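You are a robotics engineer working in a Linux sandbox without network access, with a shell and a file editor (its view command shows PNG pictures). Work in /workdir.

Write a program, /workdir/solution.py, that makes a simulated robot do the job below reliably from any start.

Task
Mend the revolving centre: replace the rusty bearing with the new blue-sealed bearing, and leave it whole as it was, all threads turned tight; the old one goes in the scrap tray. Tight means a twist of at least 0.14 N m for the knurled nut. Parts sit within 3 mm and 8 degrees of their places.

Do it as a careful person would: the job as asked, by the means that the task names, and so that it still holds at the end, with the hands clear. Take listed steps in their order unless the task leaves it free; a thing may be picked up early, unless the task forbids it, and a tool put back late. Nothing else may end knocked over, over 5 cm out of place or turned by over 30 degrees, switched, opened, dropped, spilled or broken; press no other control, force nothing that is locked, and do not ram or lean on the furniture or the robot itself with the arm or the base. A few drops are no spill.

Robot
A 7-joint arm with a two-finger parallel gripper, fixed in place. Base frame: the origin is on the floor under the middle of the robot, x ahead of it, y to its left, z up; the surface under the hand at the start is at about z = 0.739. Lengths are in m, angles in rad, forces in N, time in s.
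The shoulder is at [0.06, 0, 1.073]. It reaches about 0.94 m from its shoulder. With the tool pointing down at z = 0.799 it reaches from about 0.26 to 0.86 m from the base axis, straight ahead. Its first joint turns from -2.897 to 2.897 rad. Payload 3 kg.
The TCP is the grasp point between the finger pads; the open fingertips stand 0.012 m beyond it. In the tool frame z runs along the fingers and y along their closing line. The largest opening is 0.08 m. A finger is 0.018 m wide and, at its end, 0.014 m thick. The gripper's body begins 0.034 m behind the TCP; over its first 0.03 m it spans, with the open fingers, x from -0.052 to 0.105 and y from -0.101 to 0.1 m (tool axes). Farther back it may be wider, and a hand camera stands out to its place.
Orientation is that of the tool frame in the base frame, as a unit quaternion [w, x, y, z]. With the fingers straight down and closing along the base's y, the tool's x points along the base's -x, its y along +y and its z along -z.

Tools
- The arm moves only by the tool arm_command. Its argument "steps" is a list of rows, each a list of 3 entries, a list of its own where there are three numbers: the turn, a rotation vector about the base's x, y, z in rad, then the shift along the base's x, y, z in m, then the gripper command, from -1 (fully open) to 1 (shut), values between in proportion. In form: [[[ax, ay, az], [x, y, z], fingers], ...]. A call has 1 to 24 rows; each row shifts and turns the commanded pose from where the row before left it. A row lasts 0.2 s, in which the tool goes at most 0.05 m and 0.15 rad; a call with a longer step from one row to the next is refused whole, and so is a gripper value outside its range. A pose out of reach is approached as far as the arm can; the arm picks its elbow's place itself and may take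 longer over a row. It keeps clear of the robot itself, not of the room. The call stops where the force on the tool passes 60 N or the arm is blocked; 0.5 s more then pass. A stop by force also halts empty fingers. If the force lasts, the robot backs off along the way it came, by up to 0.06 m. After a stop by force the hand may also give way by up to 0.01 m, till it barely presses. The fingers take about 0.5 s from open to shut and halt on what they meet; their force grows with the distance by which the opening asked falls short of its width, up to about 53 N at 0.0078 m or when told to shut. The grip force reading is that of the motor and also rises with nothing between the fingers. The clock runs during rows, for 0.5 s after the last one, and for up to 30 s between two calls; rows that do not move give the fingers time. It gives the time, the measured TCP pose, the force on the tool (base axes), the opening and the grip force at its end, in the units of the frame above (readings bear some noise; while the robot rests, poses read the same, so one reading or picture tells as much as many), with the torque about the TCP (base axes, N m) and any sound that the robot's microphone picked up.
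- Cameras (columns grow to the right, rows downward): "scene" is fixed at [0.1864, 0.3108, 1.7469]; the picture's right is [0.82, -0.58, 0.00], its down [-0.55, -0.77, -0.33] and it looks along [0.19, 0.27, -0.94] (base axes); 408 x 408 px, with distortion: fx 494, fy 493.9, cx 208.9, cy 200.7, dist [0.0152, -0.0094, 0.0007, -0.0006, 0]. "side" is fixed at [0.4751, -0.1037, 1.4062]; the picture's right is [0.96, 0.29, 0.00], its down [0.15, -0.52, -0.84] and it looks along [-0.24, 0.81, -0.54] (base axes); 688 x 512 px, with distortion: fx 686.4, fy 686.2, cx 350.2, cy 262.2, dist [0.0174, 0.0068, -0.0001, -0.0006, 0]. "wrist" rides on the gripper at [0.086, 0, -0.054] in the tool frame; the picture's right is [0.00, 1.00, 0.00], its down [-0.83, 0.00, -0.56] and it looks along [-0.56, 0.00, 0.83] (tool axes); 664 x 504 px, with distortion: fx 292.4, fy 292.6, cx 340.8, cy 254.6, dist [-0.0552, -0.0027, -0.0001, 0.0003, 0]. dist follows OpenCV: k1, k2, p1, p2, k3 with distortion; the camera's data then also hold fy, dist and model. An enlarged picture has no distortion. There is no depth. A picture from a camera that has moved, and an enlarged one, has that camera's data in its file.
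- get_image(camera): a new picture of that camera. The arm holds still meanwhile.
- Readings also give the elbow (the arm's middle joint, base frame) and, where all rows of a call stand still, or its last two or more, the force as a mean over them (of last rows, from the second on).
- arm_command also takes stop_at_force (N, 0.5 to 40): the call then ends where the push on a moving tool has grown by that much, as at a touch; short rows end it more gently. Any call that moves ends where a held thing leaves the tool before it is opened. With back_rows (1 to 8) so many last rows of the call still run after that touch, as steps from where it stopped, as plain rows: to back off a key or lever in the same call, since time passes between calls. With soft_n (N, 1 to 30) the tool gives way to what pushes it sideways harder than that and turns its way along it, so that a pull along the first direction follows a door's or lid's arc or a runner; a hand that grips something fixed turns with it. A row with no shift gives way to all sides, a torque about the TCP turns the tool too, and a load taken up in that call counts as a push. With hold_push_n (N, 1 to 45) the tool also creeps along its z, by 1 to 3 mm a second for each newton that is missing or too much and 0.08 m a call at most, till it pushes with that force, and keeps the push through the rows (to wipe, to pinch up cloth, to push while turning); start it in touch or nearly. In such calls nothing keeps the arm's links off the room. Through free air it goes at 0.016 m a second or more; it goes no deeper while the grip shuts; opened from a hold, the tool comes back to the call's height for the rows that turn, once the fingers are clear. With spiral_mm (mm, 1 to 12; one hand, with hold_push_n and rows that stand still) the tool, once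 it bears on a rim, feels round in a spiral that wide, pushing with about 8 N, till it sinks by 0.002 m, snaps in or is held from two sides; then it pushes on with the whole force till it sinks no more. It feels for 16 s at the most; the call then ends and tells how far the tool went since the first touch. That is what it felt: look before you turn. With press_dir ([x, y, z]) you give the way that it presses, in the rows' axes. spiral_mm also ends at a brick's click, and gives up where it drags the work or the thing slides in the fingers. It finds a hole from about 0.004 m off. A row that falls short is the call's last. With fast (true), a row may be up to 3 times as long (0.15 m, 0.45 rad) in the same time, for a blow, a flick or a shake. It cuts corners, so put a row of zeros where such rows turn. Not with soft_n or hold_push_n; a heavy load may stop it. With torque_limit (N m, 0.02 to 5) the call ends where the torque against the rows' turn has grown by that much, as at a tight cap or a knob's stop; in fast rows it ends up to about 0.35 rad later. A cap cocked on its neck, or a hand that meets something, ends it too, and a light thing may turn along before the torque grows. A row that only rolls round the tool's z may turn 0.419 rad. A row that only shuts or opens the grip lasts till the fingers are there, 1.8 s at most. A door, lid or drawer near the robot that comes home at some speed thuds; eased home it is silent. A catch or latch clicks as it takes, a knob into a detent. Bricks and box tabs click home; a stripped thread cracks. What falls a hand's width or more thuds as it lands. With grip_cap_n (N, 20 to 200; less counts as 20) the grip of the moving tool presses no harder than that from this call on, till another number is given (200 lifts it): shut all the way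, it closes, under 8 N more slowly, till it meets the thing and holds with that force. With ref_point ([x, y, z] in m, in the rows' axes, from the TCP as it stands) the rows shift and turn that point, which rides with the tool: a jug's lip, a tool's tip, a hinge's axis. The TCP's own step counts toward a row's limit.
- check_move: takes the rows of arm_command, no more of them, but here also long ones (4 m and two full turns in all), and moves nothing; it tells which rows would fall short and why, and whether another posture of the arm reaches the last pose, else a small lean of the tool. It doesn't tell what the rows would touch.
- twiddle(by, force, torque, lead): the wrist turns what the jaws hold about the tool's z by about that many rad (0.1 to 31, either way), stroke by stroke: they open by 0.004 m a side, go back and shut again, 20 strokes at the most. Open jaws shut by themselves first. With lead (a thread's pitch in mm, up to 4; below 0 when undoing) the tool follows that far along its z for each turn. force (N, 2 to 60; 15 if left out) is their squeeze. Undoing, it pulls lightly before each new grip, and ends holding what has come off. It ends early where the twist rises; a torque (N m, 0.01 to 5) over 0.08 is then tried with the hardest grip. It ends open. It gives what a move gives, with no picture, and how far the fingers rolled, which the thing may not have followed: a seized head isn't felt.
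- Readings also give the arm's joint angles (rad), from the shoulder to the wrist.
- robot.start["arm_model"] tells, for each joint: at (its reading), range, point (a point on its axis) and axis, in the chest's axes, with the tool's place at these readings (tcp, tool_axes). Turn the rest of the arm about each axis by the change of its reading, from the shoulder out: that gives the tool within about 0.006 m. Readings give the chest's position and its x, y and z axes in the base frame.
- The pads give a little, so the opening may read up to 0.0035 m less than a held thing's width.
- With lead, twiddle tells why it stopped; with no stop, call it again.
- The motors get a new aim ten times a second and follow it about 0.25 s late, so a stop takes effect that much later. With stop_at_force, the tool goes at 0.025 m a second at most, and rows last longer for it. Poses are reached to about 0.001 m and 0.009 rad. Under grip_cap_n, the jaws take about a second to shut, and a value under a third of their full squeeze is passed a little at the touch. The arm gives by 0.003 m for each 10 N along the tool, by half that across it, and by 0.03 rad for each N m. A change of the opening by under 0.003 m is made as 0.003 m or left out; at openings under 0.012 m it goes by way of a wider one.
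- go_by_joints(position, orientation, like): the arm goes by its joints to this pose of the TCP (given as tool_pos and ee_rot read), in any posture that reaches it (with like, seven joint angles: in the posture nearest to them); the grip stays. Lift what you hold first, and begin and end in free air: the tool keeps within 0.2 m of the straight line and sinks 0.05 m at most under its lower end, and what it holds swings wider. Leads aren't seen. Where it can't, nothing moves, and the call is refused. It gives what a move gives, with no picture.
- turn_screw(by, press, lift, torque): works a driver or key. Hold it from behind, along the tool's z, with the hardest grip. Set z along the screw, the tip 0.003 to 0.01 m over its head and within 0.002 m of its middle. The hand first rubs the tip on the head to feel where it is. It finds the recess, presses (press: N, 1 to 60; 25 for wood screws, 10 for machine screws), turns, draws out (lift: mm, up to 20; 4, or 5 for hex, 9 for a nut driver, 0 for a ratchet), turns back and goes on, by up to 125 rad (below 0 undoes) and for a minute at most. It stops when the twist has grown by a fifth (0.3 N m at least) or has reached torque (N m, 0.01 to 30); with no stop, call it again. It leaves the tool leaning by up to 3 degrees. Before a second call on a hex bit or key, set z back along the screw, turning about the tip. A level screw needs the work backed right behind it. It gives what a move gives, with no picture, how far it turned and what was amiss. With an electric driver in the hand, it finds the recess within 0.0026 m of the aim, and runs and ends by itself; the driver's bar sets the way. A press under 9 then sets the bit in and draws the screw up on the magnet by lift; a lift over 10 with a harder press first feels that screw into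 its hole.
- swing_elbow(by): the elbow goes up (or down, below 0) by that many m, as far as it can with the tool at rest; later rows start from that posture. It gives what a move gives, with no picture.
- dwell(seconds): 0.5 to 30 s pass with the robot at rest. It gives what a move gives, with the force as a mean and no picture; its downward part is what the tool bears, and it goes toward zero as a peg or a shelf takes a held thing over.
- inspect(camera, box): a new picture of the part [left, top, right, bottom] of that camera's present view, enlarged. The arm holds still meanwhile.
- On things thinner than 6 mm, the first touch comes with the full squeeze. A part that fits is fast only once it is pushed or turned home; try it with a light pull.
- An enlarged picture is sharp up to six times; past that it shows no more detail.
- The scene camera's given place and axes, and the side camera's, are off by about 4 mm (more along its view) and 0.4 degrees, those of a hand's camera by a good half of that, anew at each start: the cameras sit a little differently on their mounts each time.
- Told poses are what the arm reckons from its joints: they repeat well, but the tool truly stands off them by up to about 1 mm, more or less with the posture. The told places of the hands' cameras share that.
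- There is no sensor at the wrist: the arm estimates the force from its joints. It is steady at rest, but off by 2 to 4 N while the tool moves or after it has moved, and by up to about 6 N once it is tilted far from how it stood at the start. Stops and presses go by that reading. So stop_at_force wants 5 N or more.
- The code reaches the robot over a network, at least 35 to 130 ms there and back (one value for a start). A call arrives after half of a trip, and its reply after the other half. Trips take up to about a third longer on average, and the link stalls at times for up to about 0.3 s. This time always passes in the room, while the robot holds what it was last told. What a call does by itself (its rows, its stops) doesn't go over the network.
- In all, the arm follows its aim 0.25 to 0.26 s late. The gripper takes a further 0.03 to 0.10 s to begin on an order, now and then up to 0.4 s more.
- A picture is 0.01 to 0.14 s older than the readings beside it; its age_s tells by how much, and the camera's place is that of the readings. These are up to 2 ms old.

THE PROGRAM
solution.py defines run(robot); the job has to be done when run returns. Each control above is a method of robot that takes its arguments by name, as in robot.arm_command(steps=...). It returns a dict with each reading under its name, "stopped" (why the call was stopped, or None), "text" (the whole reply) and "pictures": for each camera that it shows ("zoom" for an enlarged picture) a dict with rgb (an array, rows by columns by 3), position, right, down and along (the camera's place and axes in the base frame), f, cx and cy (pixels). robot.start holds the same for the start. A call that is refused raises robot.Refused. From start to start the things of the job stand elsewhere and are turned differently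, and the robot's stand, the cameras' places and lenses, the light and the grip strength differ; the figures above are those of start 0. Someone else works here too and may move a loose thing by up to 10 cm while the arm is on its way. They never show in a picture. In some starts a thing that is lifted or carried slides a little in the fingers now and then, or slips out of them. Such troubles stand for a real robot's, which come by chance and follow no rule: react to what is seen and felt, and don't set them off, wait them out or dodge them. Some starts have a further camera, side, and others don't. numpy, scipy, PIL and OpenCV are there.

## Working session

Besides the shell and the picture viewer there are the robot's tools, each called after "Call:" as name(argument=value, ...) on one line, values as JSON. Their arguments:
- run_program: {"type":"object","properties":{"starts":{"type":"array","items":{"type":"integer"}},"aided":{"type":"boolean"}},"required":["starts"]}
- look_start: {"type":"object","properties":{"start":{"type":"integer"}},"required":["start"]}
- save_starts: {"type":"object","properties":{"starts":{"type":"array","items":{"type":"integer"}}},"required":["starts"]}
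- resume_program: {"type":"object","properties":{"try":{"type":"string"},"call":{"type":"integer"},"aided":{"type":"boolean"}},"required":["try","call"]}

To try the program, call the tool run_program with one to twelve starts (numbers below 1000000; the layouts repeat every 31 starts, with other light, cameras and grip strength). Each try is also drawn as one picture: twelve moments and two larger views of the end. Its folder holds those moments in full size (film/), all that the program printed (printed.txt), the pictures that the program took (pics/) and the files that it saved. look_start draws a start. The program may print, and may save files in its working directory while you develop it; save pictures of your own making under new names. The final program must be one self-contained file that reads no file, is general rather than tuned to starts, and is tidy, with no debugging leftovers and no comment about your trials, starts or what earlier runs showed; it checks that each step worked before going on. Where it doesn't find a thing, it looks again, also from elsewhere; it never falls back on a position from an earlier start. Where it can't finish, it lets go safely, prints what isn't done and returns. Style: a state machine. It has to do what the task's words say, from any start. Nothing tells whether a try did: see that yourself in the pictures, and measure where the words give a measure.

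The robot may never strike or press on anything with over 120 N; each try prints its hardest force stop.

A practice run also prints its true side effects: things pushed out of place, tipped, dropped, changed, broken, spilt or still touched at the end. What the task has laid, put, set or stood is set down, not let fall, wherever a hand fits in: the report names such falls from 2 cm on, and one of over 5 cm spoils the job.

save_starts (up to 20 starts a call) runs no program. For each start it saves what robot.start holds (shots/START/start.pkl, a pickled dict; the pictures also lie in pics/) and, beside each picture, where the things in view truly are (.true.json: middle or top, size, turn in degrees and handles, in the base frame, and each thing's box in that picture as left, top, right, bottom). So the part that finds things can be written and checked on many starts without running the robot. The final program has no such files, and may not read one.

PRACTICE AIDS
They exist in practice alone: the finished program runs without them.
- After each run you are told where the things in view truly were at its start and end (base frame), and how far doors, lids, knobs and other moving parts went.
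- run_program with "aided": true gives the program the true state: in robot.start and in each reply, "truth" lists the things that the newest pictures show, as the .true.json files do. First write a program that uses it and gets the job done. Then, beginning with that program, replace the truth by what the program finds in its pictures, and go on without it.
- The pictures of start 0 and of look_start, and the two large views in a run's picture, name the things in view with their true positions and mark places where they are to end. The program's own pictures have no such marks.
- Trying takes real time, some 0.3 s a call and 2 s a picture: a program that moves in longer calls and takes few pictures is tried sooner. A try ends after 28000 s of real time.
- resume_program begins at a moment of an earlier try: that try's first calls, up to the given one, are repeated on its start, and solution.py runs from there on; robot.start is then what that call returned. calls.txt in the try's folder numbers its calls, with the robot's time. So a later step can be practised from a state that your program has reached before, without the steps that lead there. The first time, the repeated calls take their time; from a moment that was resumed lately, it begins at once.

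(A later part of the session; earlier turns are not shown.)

Call:
run_program(starts=[1067,1068,1069,1070,1071,1072,1073,1074,1075,1076,1077,1078])

```text
start 1067: the program ran to its end; ended at 603 s after 412 calls; force stops 0; side effects: none; picture: runs/046_start1067/film.png
truly, at the start (base frame, m): blue-sealed bearing middle [0.215, 0.596, 0.742], turned 13.0 degrees; centre head middle [0.054, 0.706, 0.843], turned -8.0 degrees; scrap top [0.357, 0.706, 0.742], turned -8.0 degrees
truly, at the end (base frame, m): blue-sealed bearing middle [0.054, 0.706, 0.809], turned 23.0 degrees; centre head middle [0.055, 0.706, 0.843], turned -9.0 degrees; rusty bearing middle [0.359, 0.708, 0.748], turned -31.0 degrees; scrap top [0.357, 0.707, 0.742], turned -8.0 degrees; scrap tray middle [0.357, 0.707, 0.753], turned -8.0 degrees
The revolving centre is mended.

start 1068: the program ran to its end; ended at 544 s after 400 calls; force stops 0; side effects: none; picture: runs/046_start1068/film.png
truly, at the start (base frame, m): blue-sealed bearing middle [0.42, 0.348, 0.755], turned 2.0 degrees; centre head middle [0.463, 0.552, 0.857], turned -59.0 degrees; scrap top [0.651, 0.315, 0.755], turned -59.0 degrees
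truly, at the end (base frame, m): blue-sealed bearing middle [0.463, 0.552, 0.822], turned 14.0 degrees; centre head middle [0.463, 0.552, 0.857], turned -59.0 degrees; rusty bearing middle [0.653, 0.316, 0.761], turned -85.0 degrees; scrap top [0.651, 0.315, 0.755], turned -59.0 degrees; scrap tray middle [0.651, 0.315, 0.767], turned -59.0 degrees
The revolving centre is mended.

start 1069: the program ran to its end; ended at 610 s after 411 calls; force stops 0; side effects: none; picture: runs/046_start1069/film.png
truly, at the start (base frame, m): blue-sealed bearing middle [0.215, 0.564, 0.748], turned -161.0 degrees; centre head middle [0.329, 0.716, 0.849], turned -48.0 degrees; scrap top [0.473, 0.611, 0.748], turned 94.0 degrees
truly, at the end (base frame, m): blue-sealed bearing middle [0.329, 0.716, 0.815], turned -165.0 degrees; centre head middle [0.329, 0.716, 0.849], turned -53.0 degrees; rusty bearing middle [0.478, 0.608, 0.754], turned -61.0 degrees; scrap top [0.473, 0.611, 0.748], turned 94.0 degrees; scrap tray middle [0.473, 0.611, 0.759], turned 94.0 degrees
The head slipped out of the fingers.
The red-sealed bearing slipped out of the fingers.
The revolving centre is mended.

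start 1070: the program ran to its end; ended at 540 s after 380 calls; force stops 0; side effects: none; picture: runs/046_start1070/film.png
truly, at the start (base frame, m): blue-sealed bearing middle [0.717, -0.011, 0.752], turned 106.0 degrees; centre head middle [0.725, 0.174, 0.853], turned -102.0 degrees; scrap top [0.702, -0.128, 0.752], turned -102.0 degrees
truly, at the end (base frame, m): blue-sealed bearing middle [0.725, 0.174, 0.819], turned 64.0 degrees; centre head middle [0.725, 0.174, 0.853], turned -102.0 degrees; rusty bearing middle [0.702, -0.128, 0.758], turned -129.0 degrees; scrap top [0.702, -0.128, 0.752], turned -102.0 degrees; scrap tray middle [0.702, -0.128, 0.763], turned -102.0 degrees; centre leaflet middle [0.948, 0.005, 0.878], turned -98.0 degrees
The revolving centre is mended.

start 1071: the program ran to its end; ended at 656 s after 464 calls; force stops 0; side effects: none; picture: runs/046_start1071/film.png
truly, at the start (base frame, m): blue-sealed bearing middle [0.139, 0.841, 0.739], turned -137.0 degrees; centre head middle [0.107, 0.774, 0.84], turned -32.0 degrees; scrap top [0.383, 0.65, 0.739], turned -32.0 degrees
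truly, at the end (base frame, m): blue-sealed bearing middle [0.107, 0.774, 0.806], turned -178.0 degrees; centre head middle [0.108, 0.774, 0.84], turned -39.0 degrees; rusty bearing middle [0.387, 0.655, 0.745], turned -55.0 degrees; scrap top [0.383, 0.65, 0.739], turned -32.0 degrees; scrap tray middle [0.383, 0.65, 0.75], turned -32.0 degrees
The revolving centre is mended.

start 1072: the program ran to its end; ended at 570 s after 399 calls; force stops 0; side effects: none; picture: runs/046_start1072/film.png
truly, at the start (base frame, m): blue-sealed bearing middle [0.675, 0.303, 0.738], turned 143.0 degrees; centre head middle [0.615, 0.485, 0.839], turned -77.0 degrees; scrap top [0.53, 0.273, 0.738], turned -21.0 degrees; scrap tray middle [0.53, 0.273, 0.749], turned -21.0 degrees
truly, at the end (base frame, m): thrust washer middle [0.615, 0.485, 0.796], turned -78.0 degrees; blue-sealed bearing middle [0.616, 0.485, 0.805], turned 156.0 degrees; centre head middle [0.616, 0.485, 0.839], turned -81.0 degrees; rusty bearing middle [0.531, 0.272, 0.744], turned -89.0 degrees; scrap top [0.53, 0.273, 0.738], turned -21.0 degrees; scrap tray middle [0.53, 0.273, 0.749], turned -21.0 degrees; centre leaflet middle [0.82, 0.454, 0.865], turned -86.0 degrees
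The head slipped out of the fingers.
The revolving centre is mended.

start 1073: the program ran to its end; ended at 562 s after 392 calls; force stops 0; side effects: none; picture: runs/046_start1073/film.png
truly, at the start (base frame, m): blue-sealed bearing middle [0.244, 0.684, 0.745], turned 8.0 degrees; centre head middle [0.18, 0.756, 0.846], turned -34.0 degrees; scrap top [0.376, 0.638, 0.745], turned 102.0 degrees
truly, at the end (base frame, m): blue-sealed bearing middle [0.18, 0.756, 0.812], turned -31.0 degrees; centre head middle [0.18, 0.756, 0.846], turned -34.0 degrees; rusty bearing middle [0.377, 0.638, 0.751], turned -52.0 degrees; scrap top [0.376, 0.638, 0.745], turned 102.0 degrees; scrap tray middle [0.376, 0.638, 0.756], turned 102.0 degrees
The revolving centre is mended.

start 1074: the program ran to its end; ended at 614 s after 442 calls; force stops 0; side effects: none; picture: runs/046_start1074/film.png
truly, at the start (base frame, m): blue-sealed bearing middle [0.346, 0.624, 0.752], turned 69.0 degrees; centre head middle [0.321, 0.753, 0.853], turned -41.0 degrees; scrap top [0.574, 0.586, 0.752], turned -41.0 degrees
truly, at the end (base frame, m): blue-sealed bearing middle [0.321, 0.753, 0.819], turned 34.0 degrees; centre head middle [0.321, 0.753, 0.853], turned -38.0 degrees; rusty bearing middle [0.579, 0.591, 0.758], turned -63.0 degrees; scrap top [0.574, 0.586, 0.752], turned -41.0 degrees; scrap tray middle [0.574, 0.586, 0.763], turned -41.0 degrees
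The head slipped out of the fingers.
The knurled nut slipped out of the fingers.
The spacer slipped out of the fingers.
The revolving centre is mended.

start 1075: the program ran to its end; ended at 561 s after 393 calls; force stops 0; side effects: none; picture: runs/046_start1075/film.png
truly, at the start (base frame, m): blue-sealed bearing middle [0.419, 0.67, 0.742], turned -98.0 degrees; centre head middle [0.301, 0.757, 0.843], turned -44.0 degrees; scrap top [0.545, 0.577, 0.742], turned -44.0 degrees
truly, at the end (base frame, m): blue-sealed bearing middle [0.302, 0.757, 0.809], turned -88.0 degrees; centre head middle [0.302, 0.758, 0.843], turned -45.0 degrees; rusty bearing middle [0.55, 0.582, 0.748], turned -63.0 degrees; scrap top [0.545, 0.578, 0.742], turned -44.0 degrees; scrap tray middle [0.545, 0.578, 0.753], turned -44.0 degrees
The head slipped out of the fingers.
The revolving centre is mended.

start 1076: the program ran to its end; ended at 556 s after 388 calls; force stops 0; side effects: none; picture: runs/046_start1076/film.png
truly, at the start (base frame, m): blue-sealed bearing middle [0.556, 0.32, 0.75], turned -159.0 degrees; centre head middle [0.587, 0.49, 0.851], turned -78.0 degrees; scrap top [0.664, 0.322, 0.75], turned -81.0 degrees
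truly, at the end (base frame, m): thrust washer middle [0.587, 0.49, 0.808], turned -80.0 degrees; blue-sealed bearing middle [0.588, 0.49, 0.817], turned -149.0 degrees; centre head middle [0.588, 0.49, 0.851], turned -80.0 degrees; rusty bearing middle [0.668, 0.323, 0.756], turned -93.0 degrees; scrap top [0.664, 0.323, 0.75], turned -81.0 degrees; scrap tray middle [0.664, 0.323, 0.761], turned -81.0 degrees; centre leaflet middle [0.842, 0.43, 0.877], turned -84.0 degrees
The revolving centre is mended.

start 1077: the program ran to its end; ended at 542 s after 381 calls; force stops 0; side effects: none; picture: runs/046_start1077/film.png
truly, at the start (base frame, m): blue-sealed bearing middle [0.207, 0.521, 0.753], turned 163.0 degrees; centre head middle [0.233, 0.732, 0.855], turned -32.0 degrees; scrap top [0.39, 0.698, 0.753], turned 41.0 degrees
truly, at the end (base frame, m): blue-sealed bearing middle [0.233, 0.732, 0.82], turned 166.0 degrees; centre head middle [0.233, 0.732, 0.855], turned -31.0 degrees; rusty bearing middle [0.393, 0.701, 0.759], turned -15.0 degrees; scrap top [0.39, 0.698, 0.753], turned 41.0 degrees; scrap tray middle [0.39, 0.698, 0.765], turned 41.0 degrees
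The revolving centre is mended.

start 1078: the program ran to its end; ended at 573 s after 400 calls; force stops 0; side effects: none; picture: runs/046_start1078/film.png
truly, at the start (base frame, m): blue-sealed bearing middle [0.43, 0.44, 0.739], turned 108.0 degrees; centre head middle [0.432, 0.606, 0.84], turned -55.0 degrees; scrap top [0.639, 0.385, 0.739], turned -55.0 degrees
truly, at the end (base frame, m): blue-sealed bearing middle [0.432, 0.607, 0.806], turned 117.0 degrees; centre head middle [0.432, 0.607, 0.84], turned -59.0 degrees; rusty bearing middle [0.641, 0.385, 0.745], turned -80.0 degrees; scrap top [0.639, 0.385, 0.739], turned -55.0 degrees; scrap tray middle [0.639, 0.385, 0.75], turned -55.0 degrees
The revolving centre is mended.
```

View /workdir/runs/046_start1074/film.png

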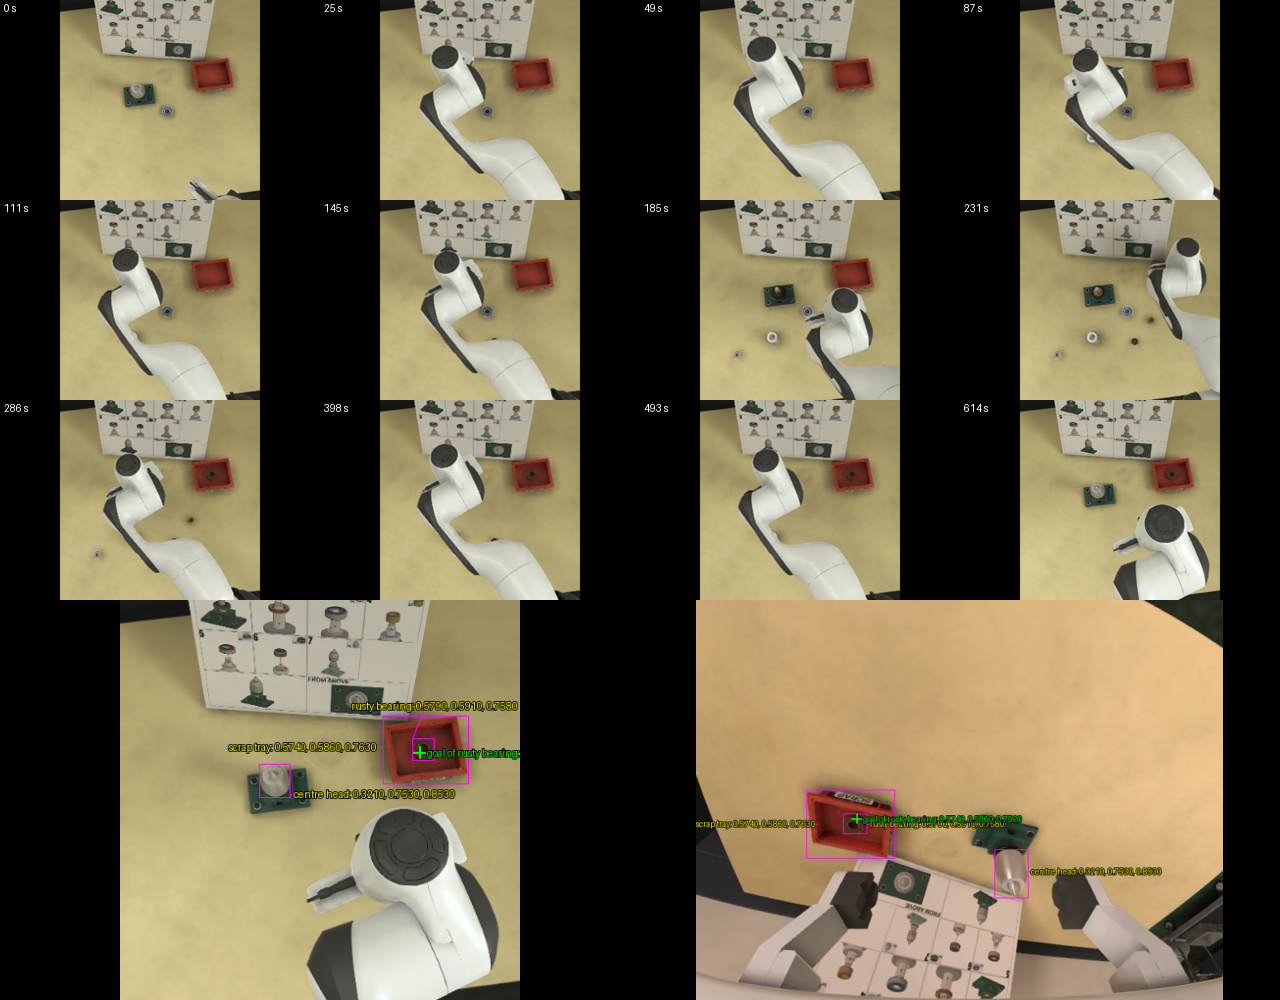

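Call:
run_program(starts=[1079,1080,1081,1082,1083,1084,1085,1086,1087,1088,1089,1090])

```text
start 1079: the program ran to its end; ended at 809 s after 555 calls; force stops 0; side effects: none; picture: runs/047_start1079/film.png
truly, at the start (base frame, m): blue-sealed bearing middle [0.384, 0.597, 0.738], turned -61.0 degrees; centre head middle [0.294, 0.662, 0.84], turned -38.0 degrees; scrap top [0.556, 0.51, 0.738], turned -38.0 degrees
truly, at the end (base frame, m): blue-sealed bearing middle [0.295, 0.662, 0.805], turned -87.0 degrees; centre head middle [0.294, 0.662, 0.84], turned -33.0 degrees; rusty bearing middle [0.56, 0.515, 0.744], turned -62.0 degrees; scrap top [0.556, 0.51, 0.738], turned -38.0 degrees; scrap tray middle [0.556, 0.51, 0.75], turned -38.0 degrees
The red-sealed bearing slipped out of the fingers.
The spacer slipped out of the fingers.
The spacer slipped out of the fingers.
The red-sealed bearing slipped out of the fingers.
The revolving centre is mended.

start 1080: the program ran to its end; ended at 567 s after 394 calls; force stops 0; side effects: none; picture: runs/047_start1080/film.png
truly, at the start (base frame, m): blue-sealed bearing middle [0.348, 0.759, 0.741], turned 49.0 degrees; centre head middle [0.155, 0.794, 0.842], turned -34.0 degrees; scrap top [0.425, 0.657, 0.741], turned -34.0 degrees
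truly, at the end (base frame, m): blue-sealed bearing middle [0.155, 0.794, 0.808], turned 62.0 degrees; centre head middle [0.155, 0.794, 0.842], turned -35.0 degrees; rusty bearing middle [0.426, 0.659, 0.747], turned -56.0 degrees; scrap top [0.425, 0.657, 0.741], turned -34.0 degrees; scrap tray middle [0.425, 0.657, 0.752], turned -34.0 degrees
The revolving centre is mended.

start 1081: the program ran to its end; ended at 557 s after 393 calls; force stops 0; side effects: none; picture: runs/047_start1081/film.png
truly, at the start (base frame, m): blue-sealed bearing middle [0.597, 0.336, 0.75], turned -170.0 degrees; centre head middle [0.579, 0.547, 0.852], turned -42.0 degrees; scrap top [0.705, 0.309, 0.75], turned 50.0 degrees
truly, at the end (base frame, m): blue-sealed bearing middle [0.58, 0.547, 0.817], turned -110.0 degrees; centre head middle [0.58, 0.547, 0.852], turned -40.0 degrees; rusty bearing middle [0.703, 0.311, 0.756], turned -85.0 degrees; scrap top [0.706, 0.31, 0.75], turned 50.0 degrees; scrap tray middle [0.706, 0.31, 0.762], turned 50.0 degrees
The revolving centre is mended.

start 1082: the program ran to its end; ended at 548 s after 394 calls; force stops 0; side effects: none; picture: runs/047_start1082/film.png
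truly, at the start (base frame, m): blue-sealed bearing middle [0.534, 0.397, 0.739], turned 17.0 degrees; centre head middle [0.578, 0.491, 0.84], turned -77.0 degrees; scrap top [0.684, 0.208, 0.739], turned -77.0 degrees
truly, at the end (base frame, m): blue-sealed bearing middle [0.578, 0.491, 0.806], turned 21.0 degrees; centre head middle [0.578, 0.491, 0.84], turned -77.0 degrees; rusty bearing middle [0.687, 0.209, 0.745], turned -102.0 degrees; scrap top [0.684, 0.208, 0.739], turned -77.0 degrees; scrap tray middle [0.684, 0.208, 0.75], turned -77.0 degrees; centre leaflet middle [0.813, 0.51, 0.866], turned -85.0 degrees
The revolving centre is mended.

start 1083: the program ran to its end; ended at 604 s after 405 calls; force stops 0; side effects: none; picture: runs/047_start1083/film.png
truly, at the start (base frame, m): blue-sealed bearing middle [0.558, 0.378, 0.744], turned 123.0 degrees; centre head middle [0.686, 0.419, 0.846], turned -79.0 degrees; scrap top [0.78, 0.131, 0.744], turned -79.0 degrees
truly, at the end (base frame, m): blue-sealed bearing middle [0.686, 0.419, 0.811], turned 117.0 degrees; centre head middle [0.686, 0.419, 0.846], turned -80.0 degrees; rusty bearing middle [0.784, 0.132, 0.75], turned -103.0 degrees; scrap top [0.78, 0.131, 0.744], turned -79.0 degrees; scrap tray middle [0.78, 0.131, 0.756], turned -79.0 degrees
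The revolving centre is mended.

start 1084: the program ran to its end; ended at 552 s after 386 calls; force stops 0; side effects: none; picture: runs/047_start1084/film.png
truly, at the start (base frame, m): blue-sealed bearing middle [0.41, 0.586, 0.741], turned 0.0 degrees; centre head middle [0.387, 0.699, 0.842], turned -42.0 degrees; scrap top [0.52, 0.649, 0.741], turned -40.0 degrees; scrap tray middle [0.52, 0.649, 0.752], turned -40.0 degrees
truly, at the end (base frame, m): blue-sealed bearing middle [0.387, 0.699, 0.808], turned 7.0 degrees; centre head middle [0.387, 0.699, 0.842], turned -38.0 degrees; rusty bearing middle [0.514, 0.645, 0.747], turned -50.0 degrees; scrap top [0.52, 0.649, 0.741], turned -40.0 degrees; scrap tray middle [0.52, 0.649, 0.752], turned -40.0 degrees
The knurled nut slipped out of the fingers.
The revolving centre is mended.

start 1085: the program ran to its end; ended at 533 s after 385 calls; force stops 0; side effects: none; picture: runs/047_start1085/film.png
truly, at the start (base frame, m): blue-sealed bearing middle [0.473, 0.544, 0.745], turned 137.0 degrees; centre head middle [0.395, 0.627, 0.846], turned -53.0 degrees; scrap top [0.328, 0.523, 0.745], turned -44.0 degrees
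truly, at the end (base frame, m): thrust washer middle [0.395, 0.628, 0.803], turned -53.0 degrees; blue-sealed bearing middle [0.395, 0.628, 0.812], turned 111.0 degrees; centre head middle [0.395, 0.628, 0.846], turned -53.0 degrees; rusty bearing middle [0.329, 0.522, 0.751], turned -52.0 degrees; scrap top [0.328, 0.523, 0.745], turned -44.0 degrees; scrap tray middle [0.328, 0.523, 0.756], turned -44.0 degrees
The revolving centre is mended.

start 1086: the program ran to its end; ended at 691 s after 460 calls; force stops 0; side effects: none; picture: runs/047_start1086/film.png
truly, at the start (base frame, m): blue-sealed bearing middle [0.606, 0.3, 0.75], turned 157.0 degrees; centre head middle [0.507, 0.579, 0.851], turned -56.0 degrees; scrap top [0.588, 0.463, 0.75], turned 20.0 degrees
truly, at the end (base frame, m): blue-sealed bearing middle [0.508, 0.579, 0.817], turned -179.0 degrees; centre head middle [0.508, 0.579, 0.851], turned -130.0 degrees; rusty bearing middle [0.59, 0.466, 0.756], turned -39.0 degrees; scrap top [0.588, 0.463, 0.75], turned 20.0 degrees; scrap tray middle [0.588, 0.463, 0.761], turned 20.0 degrees; centre leaflet middle [0.739, 0.627, 0.876], turned -52.0 degrees
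The head slipped out of the fingers.
The revolving centre is mended.

start 1087: the program ran to its end; ended at 612 s after 419 calls; force stops 0; side effects: none; picture: runs/047_start1087/film.png
truly, at the start (base frame, m): blue-sealed bearing middle [0.499, 0.701, 0.745], turned -61.0 degrees; centre head middle [0.486, 0.581, 0.847], turned -56.0 degrees; scrap top [0.688, 0.356, 0.745], turned -56.0 degrees
truly, at the end (base frame, m): blue-sealed bearing middle [0.486, 0.581, 0.812], turned -59.0 degrees; centre head middle [0.486, 0.581, 0.847], turned -47.0 degrees; rusty bearing middle [0.691, 0.356, 0.751], turned -80.0 degrees; scrap top [0.688, 0.356, 0.745], turned -56.0 degrees; scrap tray middle [0.688, 0.356, 0.757], turned -56.0 degrees
The revolving centre is mended.

start 1088: the program ran to its end; ended at 594 s after 402 calls; force stops 0; side effects: none; picture: runs/047_start1088/film.png
truly, at the start (base frame, m): blue-sealed bearing middle [0.393, -0.476, 0.74], turned -43.0 degrees; centre head middle [0.625, -0.358, 0.842], turned -140.0 degrees; scrap top [0.458, -0.332, 0.74], turned -103.0 degrees; scrap tray middle [0.458, -0.332, 0.752], turned -103.0 degrees
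truly, at the end (base frame, m): thrust washer middle [0.625, -0.358, 0.799], turned -140.0 degrees; blue-sealed bearing middle [0.625, -0.359, 0.807], turned -22.0 degrees; centre head middle [0.625, -0.358, 0.842], turned -138.0 degrees; rusty bearing middle [0.459, -0.33, 0.746], turned -148.0 degrees; scrap top [0.458, -0.332, 0.74], turned -103.0 degrees; scrap tray middle [0.458, -0.332, 0.752], turned -103.0 degrees
The revolving centre is mended.

start 1089: the program ran to its end; ended at 575 s after 389 calls; force stops 0; side effects: none; picture: runs/047_start1089/film.png
truly, at the start (base frame, m): blue-sealed bearing middle [0.475, 0.527, 0.756], turned -157.0 degrees; centre head middle [0.422, 0.692, 0.857], turned -54.0 degrees; scrap top [0.631, 0.474, 0.756], turned -54.0 degrees
truly, at the end (base frame, m): blue-sealed bearing middle [0.422, 0.692, 0.823], turned -147.0 degrees; centre head middle [0.422, 0.693, 0.857], turned -54.0 degrees; rusty bearing middle [0.635, 0.477, 0.762], turned -76.0 degrees; scrap top [0.632, 0.474, 0.756], turned -54.0 degrees; scrap tray middle [0.632, 0.474, 0.767], turned -54.0 degrees
The revolving centre is mended.

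start 1090: the program ran to its end; ended at 574 s after 386 calls; force stops 0; side effects: none; picture: runs/047_start1090/film.png
truly, at the start (base frame, m): blue-sealed bearing middle [0.36, 0.683, 0.743], turned -170.0 degrees; centre head middle [0.234, 0.767, 0.845], turned -40.0 degrees; scrap top [0.489, 0.605, 0.743], turned -40.0 degrees
truly, at the end (base frame, m): blue-sealed bearing middle [0.234, 0.767, 0.81], turned -158.0 degrees; centre head middle [0.233, 0.768, 0.845], turned -43.0 degrees; rusty bearing middle [0.492, 0.609, 0.749], turned -63.0 degrees; scrap top [0.489, 0.605, 0.743], turned -40.0 degrees; scrap tray middle [0.489, 0.605, 0.755], turned -40.0 degrees
The revolving centre is mended.
```

View /workdir/runs/047_start1079/film.png

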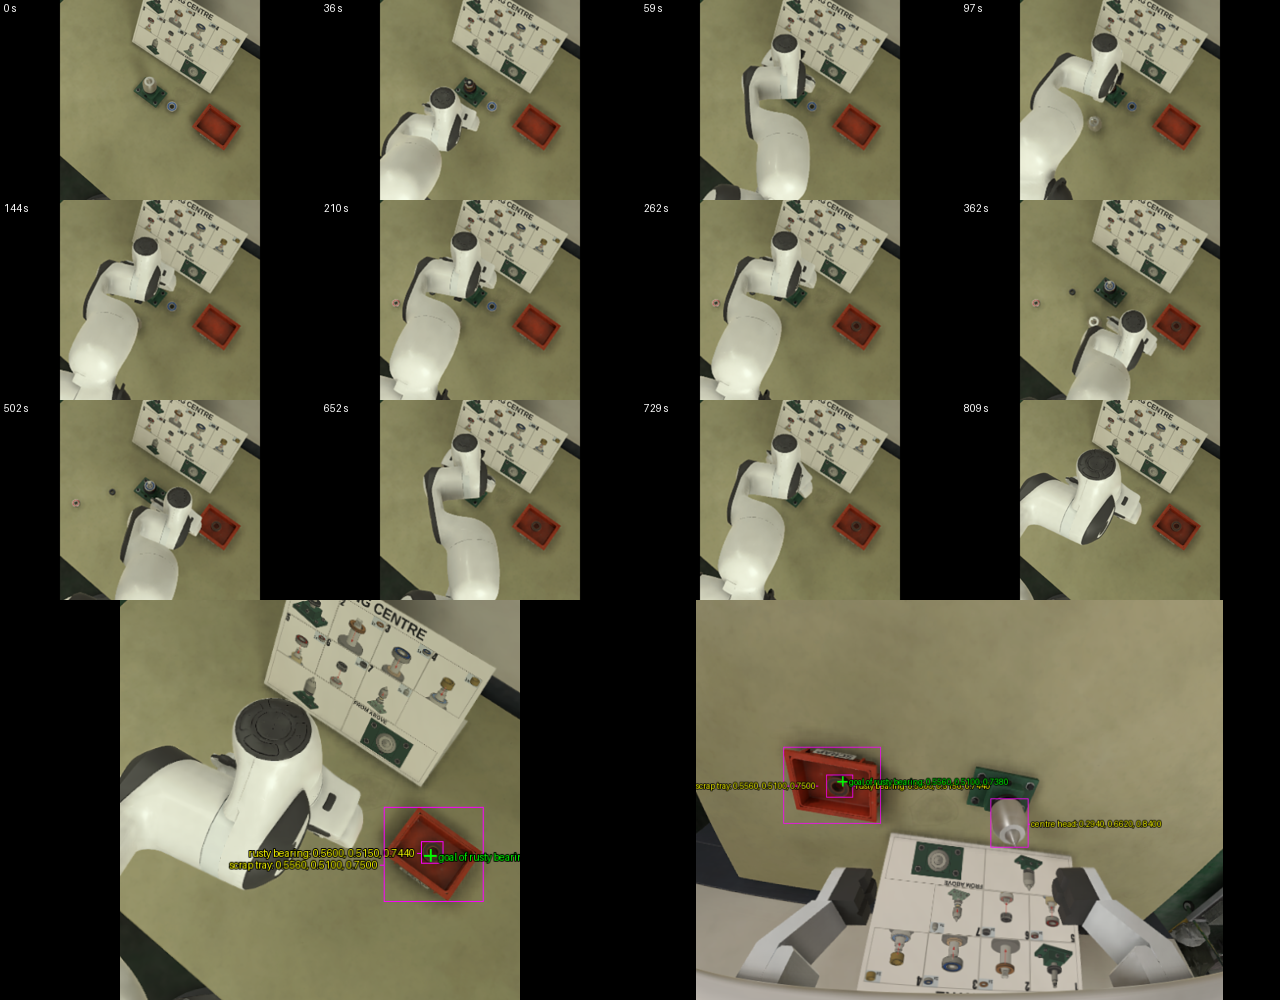

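View /workdir/runs/047_start1086/film.png

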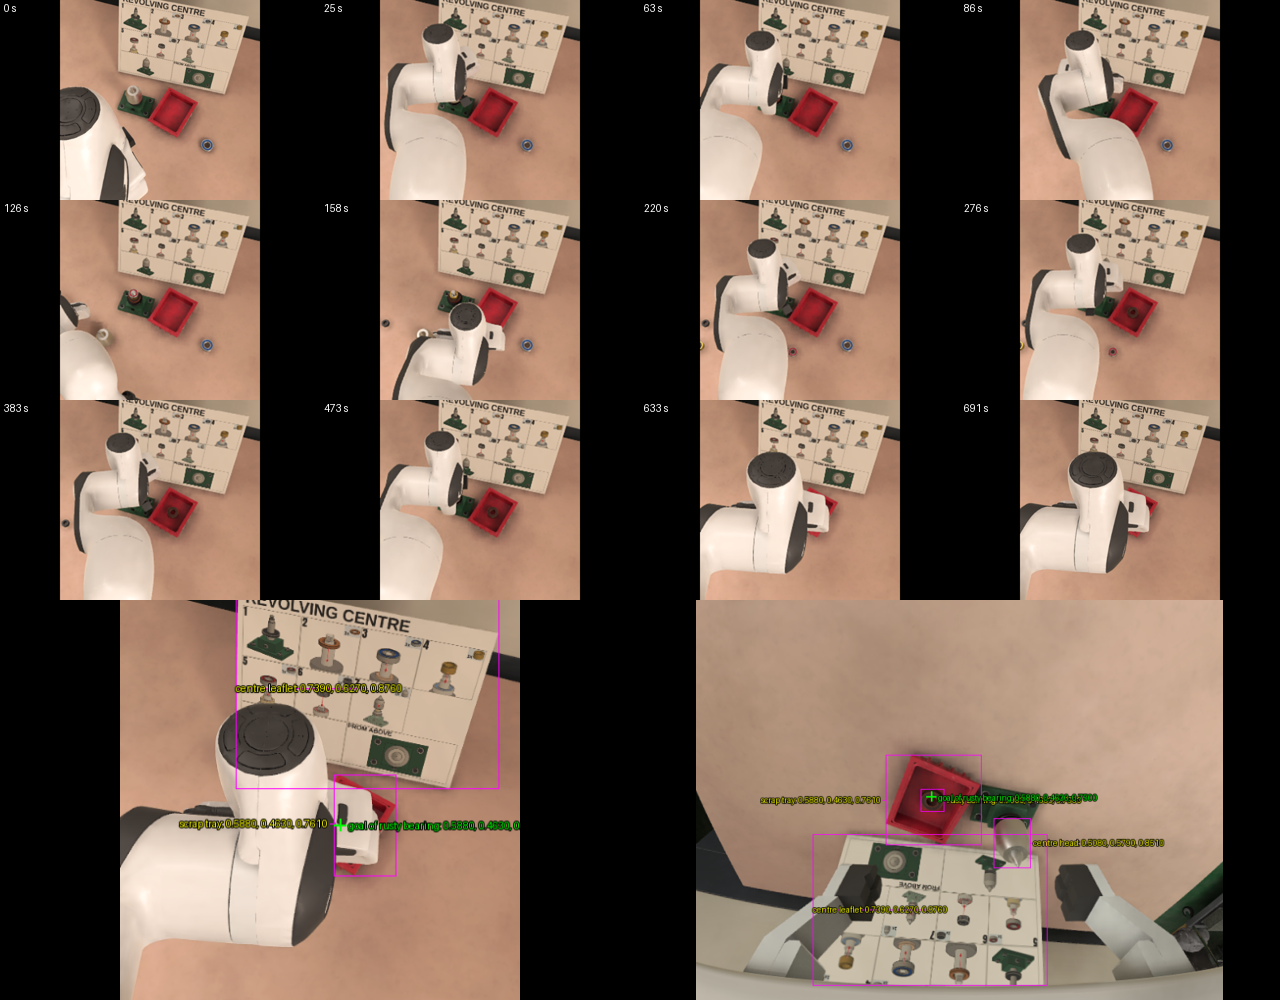

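```bash
cd /workdir && ls runs/047_start1079 runs/047_start1079/pics | head -150; cat dev/mont.py; head -5 runs/047_start1079/calls.txt
```

```text
runs/047_start1079:
calls.txt
film
film.png
pics
printed.txt
solution.py

runs/047_start1079/pics:
000_scene.json
000_scene.png
000_side.json
000_side.png
000_wrist.json
000_wrist.png
003_zoom.json
003_zoom.png
007_zoom.json
007_zoom.png
008_zoom.json
008_zoom.png
009_zoom.json
009_zoom.png
011_zoom.json
011_zoom.png
014_zoom.json
014_zoom.png
021_zoom.json
021_zoom.png
033_zoom.json
033_zoom.png
040_zoom.json
040_zoom.png
043_zoom.json
043_zoom.png
049_zoom.json
049_zoom.png
103_zoom.json
103_zoom.png
110_zoom.json
110_zoom.png
112_zoom.json
112_zoom.png
117_zoom.json
117_zoom.png
130_zoom.json
130_zoom.png
134_zoom.json
134_zoom.png
135_zoom.json
135_zoom.png
136_zoom.json
136_zoom.png
137_zoom.json
137_zoom.png
138_zoom.json
138_zoom.png
139_zoom.json
139_zoom.png
143_zoom.json
143_zoom.png
145_zoom.json
145_zoom.png
151_zoom.json
151_zoom.png
160_zoom.json
160_zoom.png
166_zoom.json
166_zoom.png
169_zoom.json
169_zoom.png
173_zoom.json
173_zoom.png
189_zoom.json
189_zoom.png
190_zoom.json
190_zoom.png
196_zoom.json
196_zoom.png
197_zoom.json
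197_zoom.png
201_zoom.json
201_zoom.png
209_zoom.json
209_zoom.png
212_zoom.json
212_zoom.png
234_zoom.json
234_zoom.png
238_zoom.json
238_zoom.png
246_zoom.json
246_zoom.png
251_zoom.json
251_zoom.png
255_zoom.json
255_zoom.png
256_zoom.json
256_zoom.png
257_zoom.json
257_zoom.png
258_zoom.json
258_zoom.png
259_zoom.json
259_zoom.png
260_zoom.json
260_zoom.png
261_zoom.json
261_zoom.png
264_zoom.json
264_zoom.png
270_zoom.json
270_zoom.png
272_zoom.json
272_zoom.png
275_zoom.json
275_zoom.png
281_zoom.json
281_zoom.png
282_zoom.json
282_zoom.png
283_zoom.json
283_zoom.png
284_zoom.json
284_zoom.png
285_zoom.json
285_zoom.png
289_zoom.json
289_zoom.png
294_zoom.json
294_zoom.png
295_zoom.json
295_zoom.png
296_zoom.json
296_zoom.png
297_zoom.json
297_zoom.png
298_zoom.json
298_zoom.png
302_zoom.json
302_zoom.png
307_zoom.json
307_zoom.png
308_zoom.json
308_zoom.png
309_zoom.json
309_zoom.png
310_zoom.json
310_zoom.png
311_zoom.json
import sys,cv2,numpy as np,glob,os
def mont(files,cols=3,h=500,out='/workdir/m.png',label=True):
    I=[]
    for f in files:
        im=cv2.imread(f) if isinstance(f,str) else f
        im=cv2.resize(im,(int(im.shape[1]*h/im.shape[0]),h),interpolation=cv2.INTER_AREA if h<im.shape[0] else cv2.INTER_CUBIC)
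        if label and isinstance(f,str): cv2.putText(im,os.path.basename(f)[:-4],(3,14),0,0.5,(0,255,255),1)
        I.append(im)
    rows=[np.hstack(I[i:i+cols]) for i in range(0,len(I),cols)]
    W=max(r.shape[1] for r in rows)
    cv2.imwrite(out,np.vstack([np.pad(r,((0,0),(0,W-r.shape[1]),(0,0))) for r in rows]))
if __name__=='__main__':
    d=sys.argv[1]
    if d=='last': d=sorted(glob.glob('/workdir/runs/*'),key=os.path.getmtime)[-1]
    elif d.isdigit(): d=glob.glob(f'/workdir/runs/{int(d):03d}_*')[0]
    fs=[]
    for n in sys.argv[4:]: fs+=sorted(glob.glob(f'{d}/{n}.png'))
    mont(fs,int(sys.argv[2]),int(sys.argv[3]))
1 1.0 s arm_command
2 3.7 s go_by_joints
3 3.8 s inspect
4 5.0 s arm_command
5 6.0 s go_by_joints
```

```bash
cd /workdir && ls runs/047_start1079/pics/*zoom.png | sed 's/.*\///; s/_zoom.png//' | tr '\n' ' '; echo; python3 dev/mont.py runs/047_start1079 9 190 $(ls runs/047_start1079/pics/*zoom.png | sed 's/.*\///; s/.png//' | awk -F_ '$1>=238 && $1<=385 {print "pics/"$0}')
```

```text
003 007 008 009 011 014 021 033 040 043 049 103 110 112 117 130 134 135 136 137 138 139 143 145 151 160 166 169 173 189 190 196 197 201 209 212 234 238 246 251 255 256 257 258 259 260 261 264 270 272 275 281 282 283 284 285 289 294 295 296 297 298 302 307 308 309 310 311 315 320 321 322 323 324 327 333 334 335 336 337 340 346 347 348 349 350 353 358 359 360 362 363 368 371 372 373 374 375 376 377 381 387 389 406 409 413 418 421 422 423 424 426 427 430 438 440 456 459 464 466 478 541 565 579 581 585 587 601 604 605 
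```

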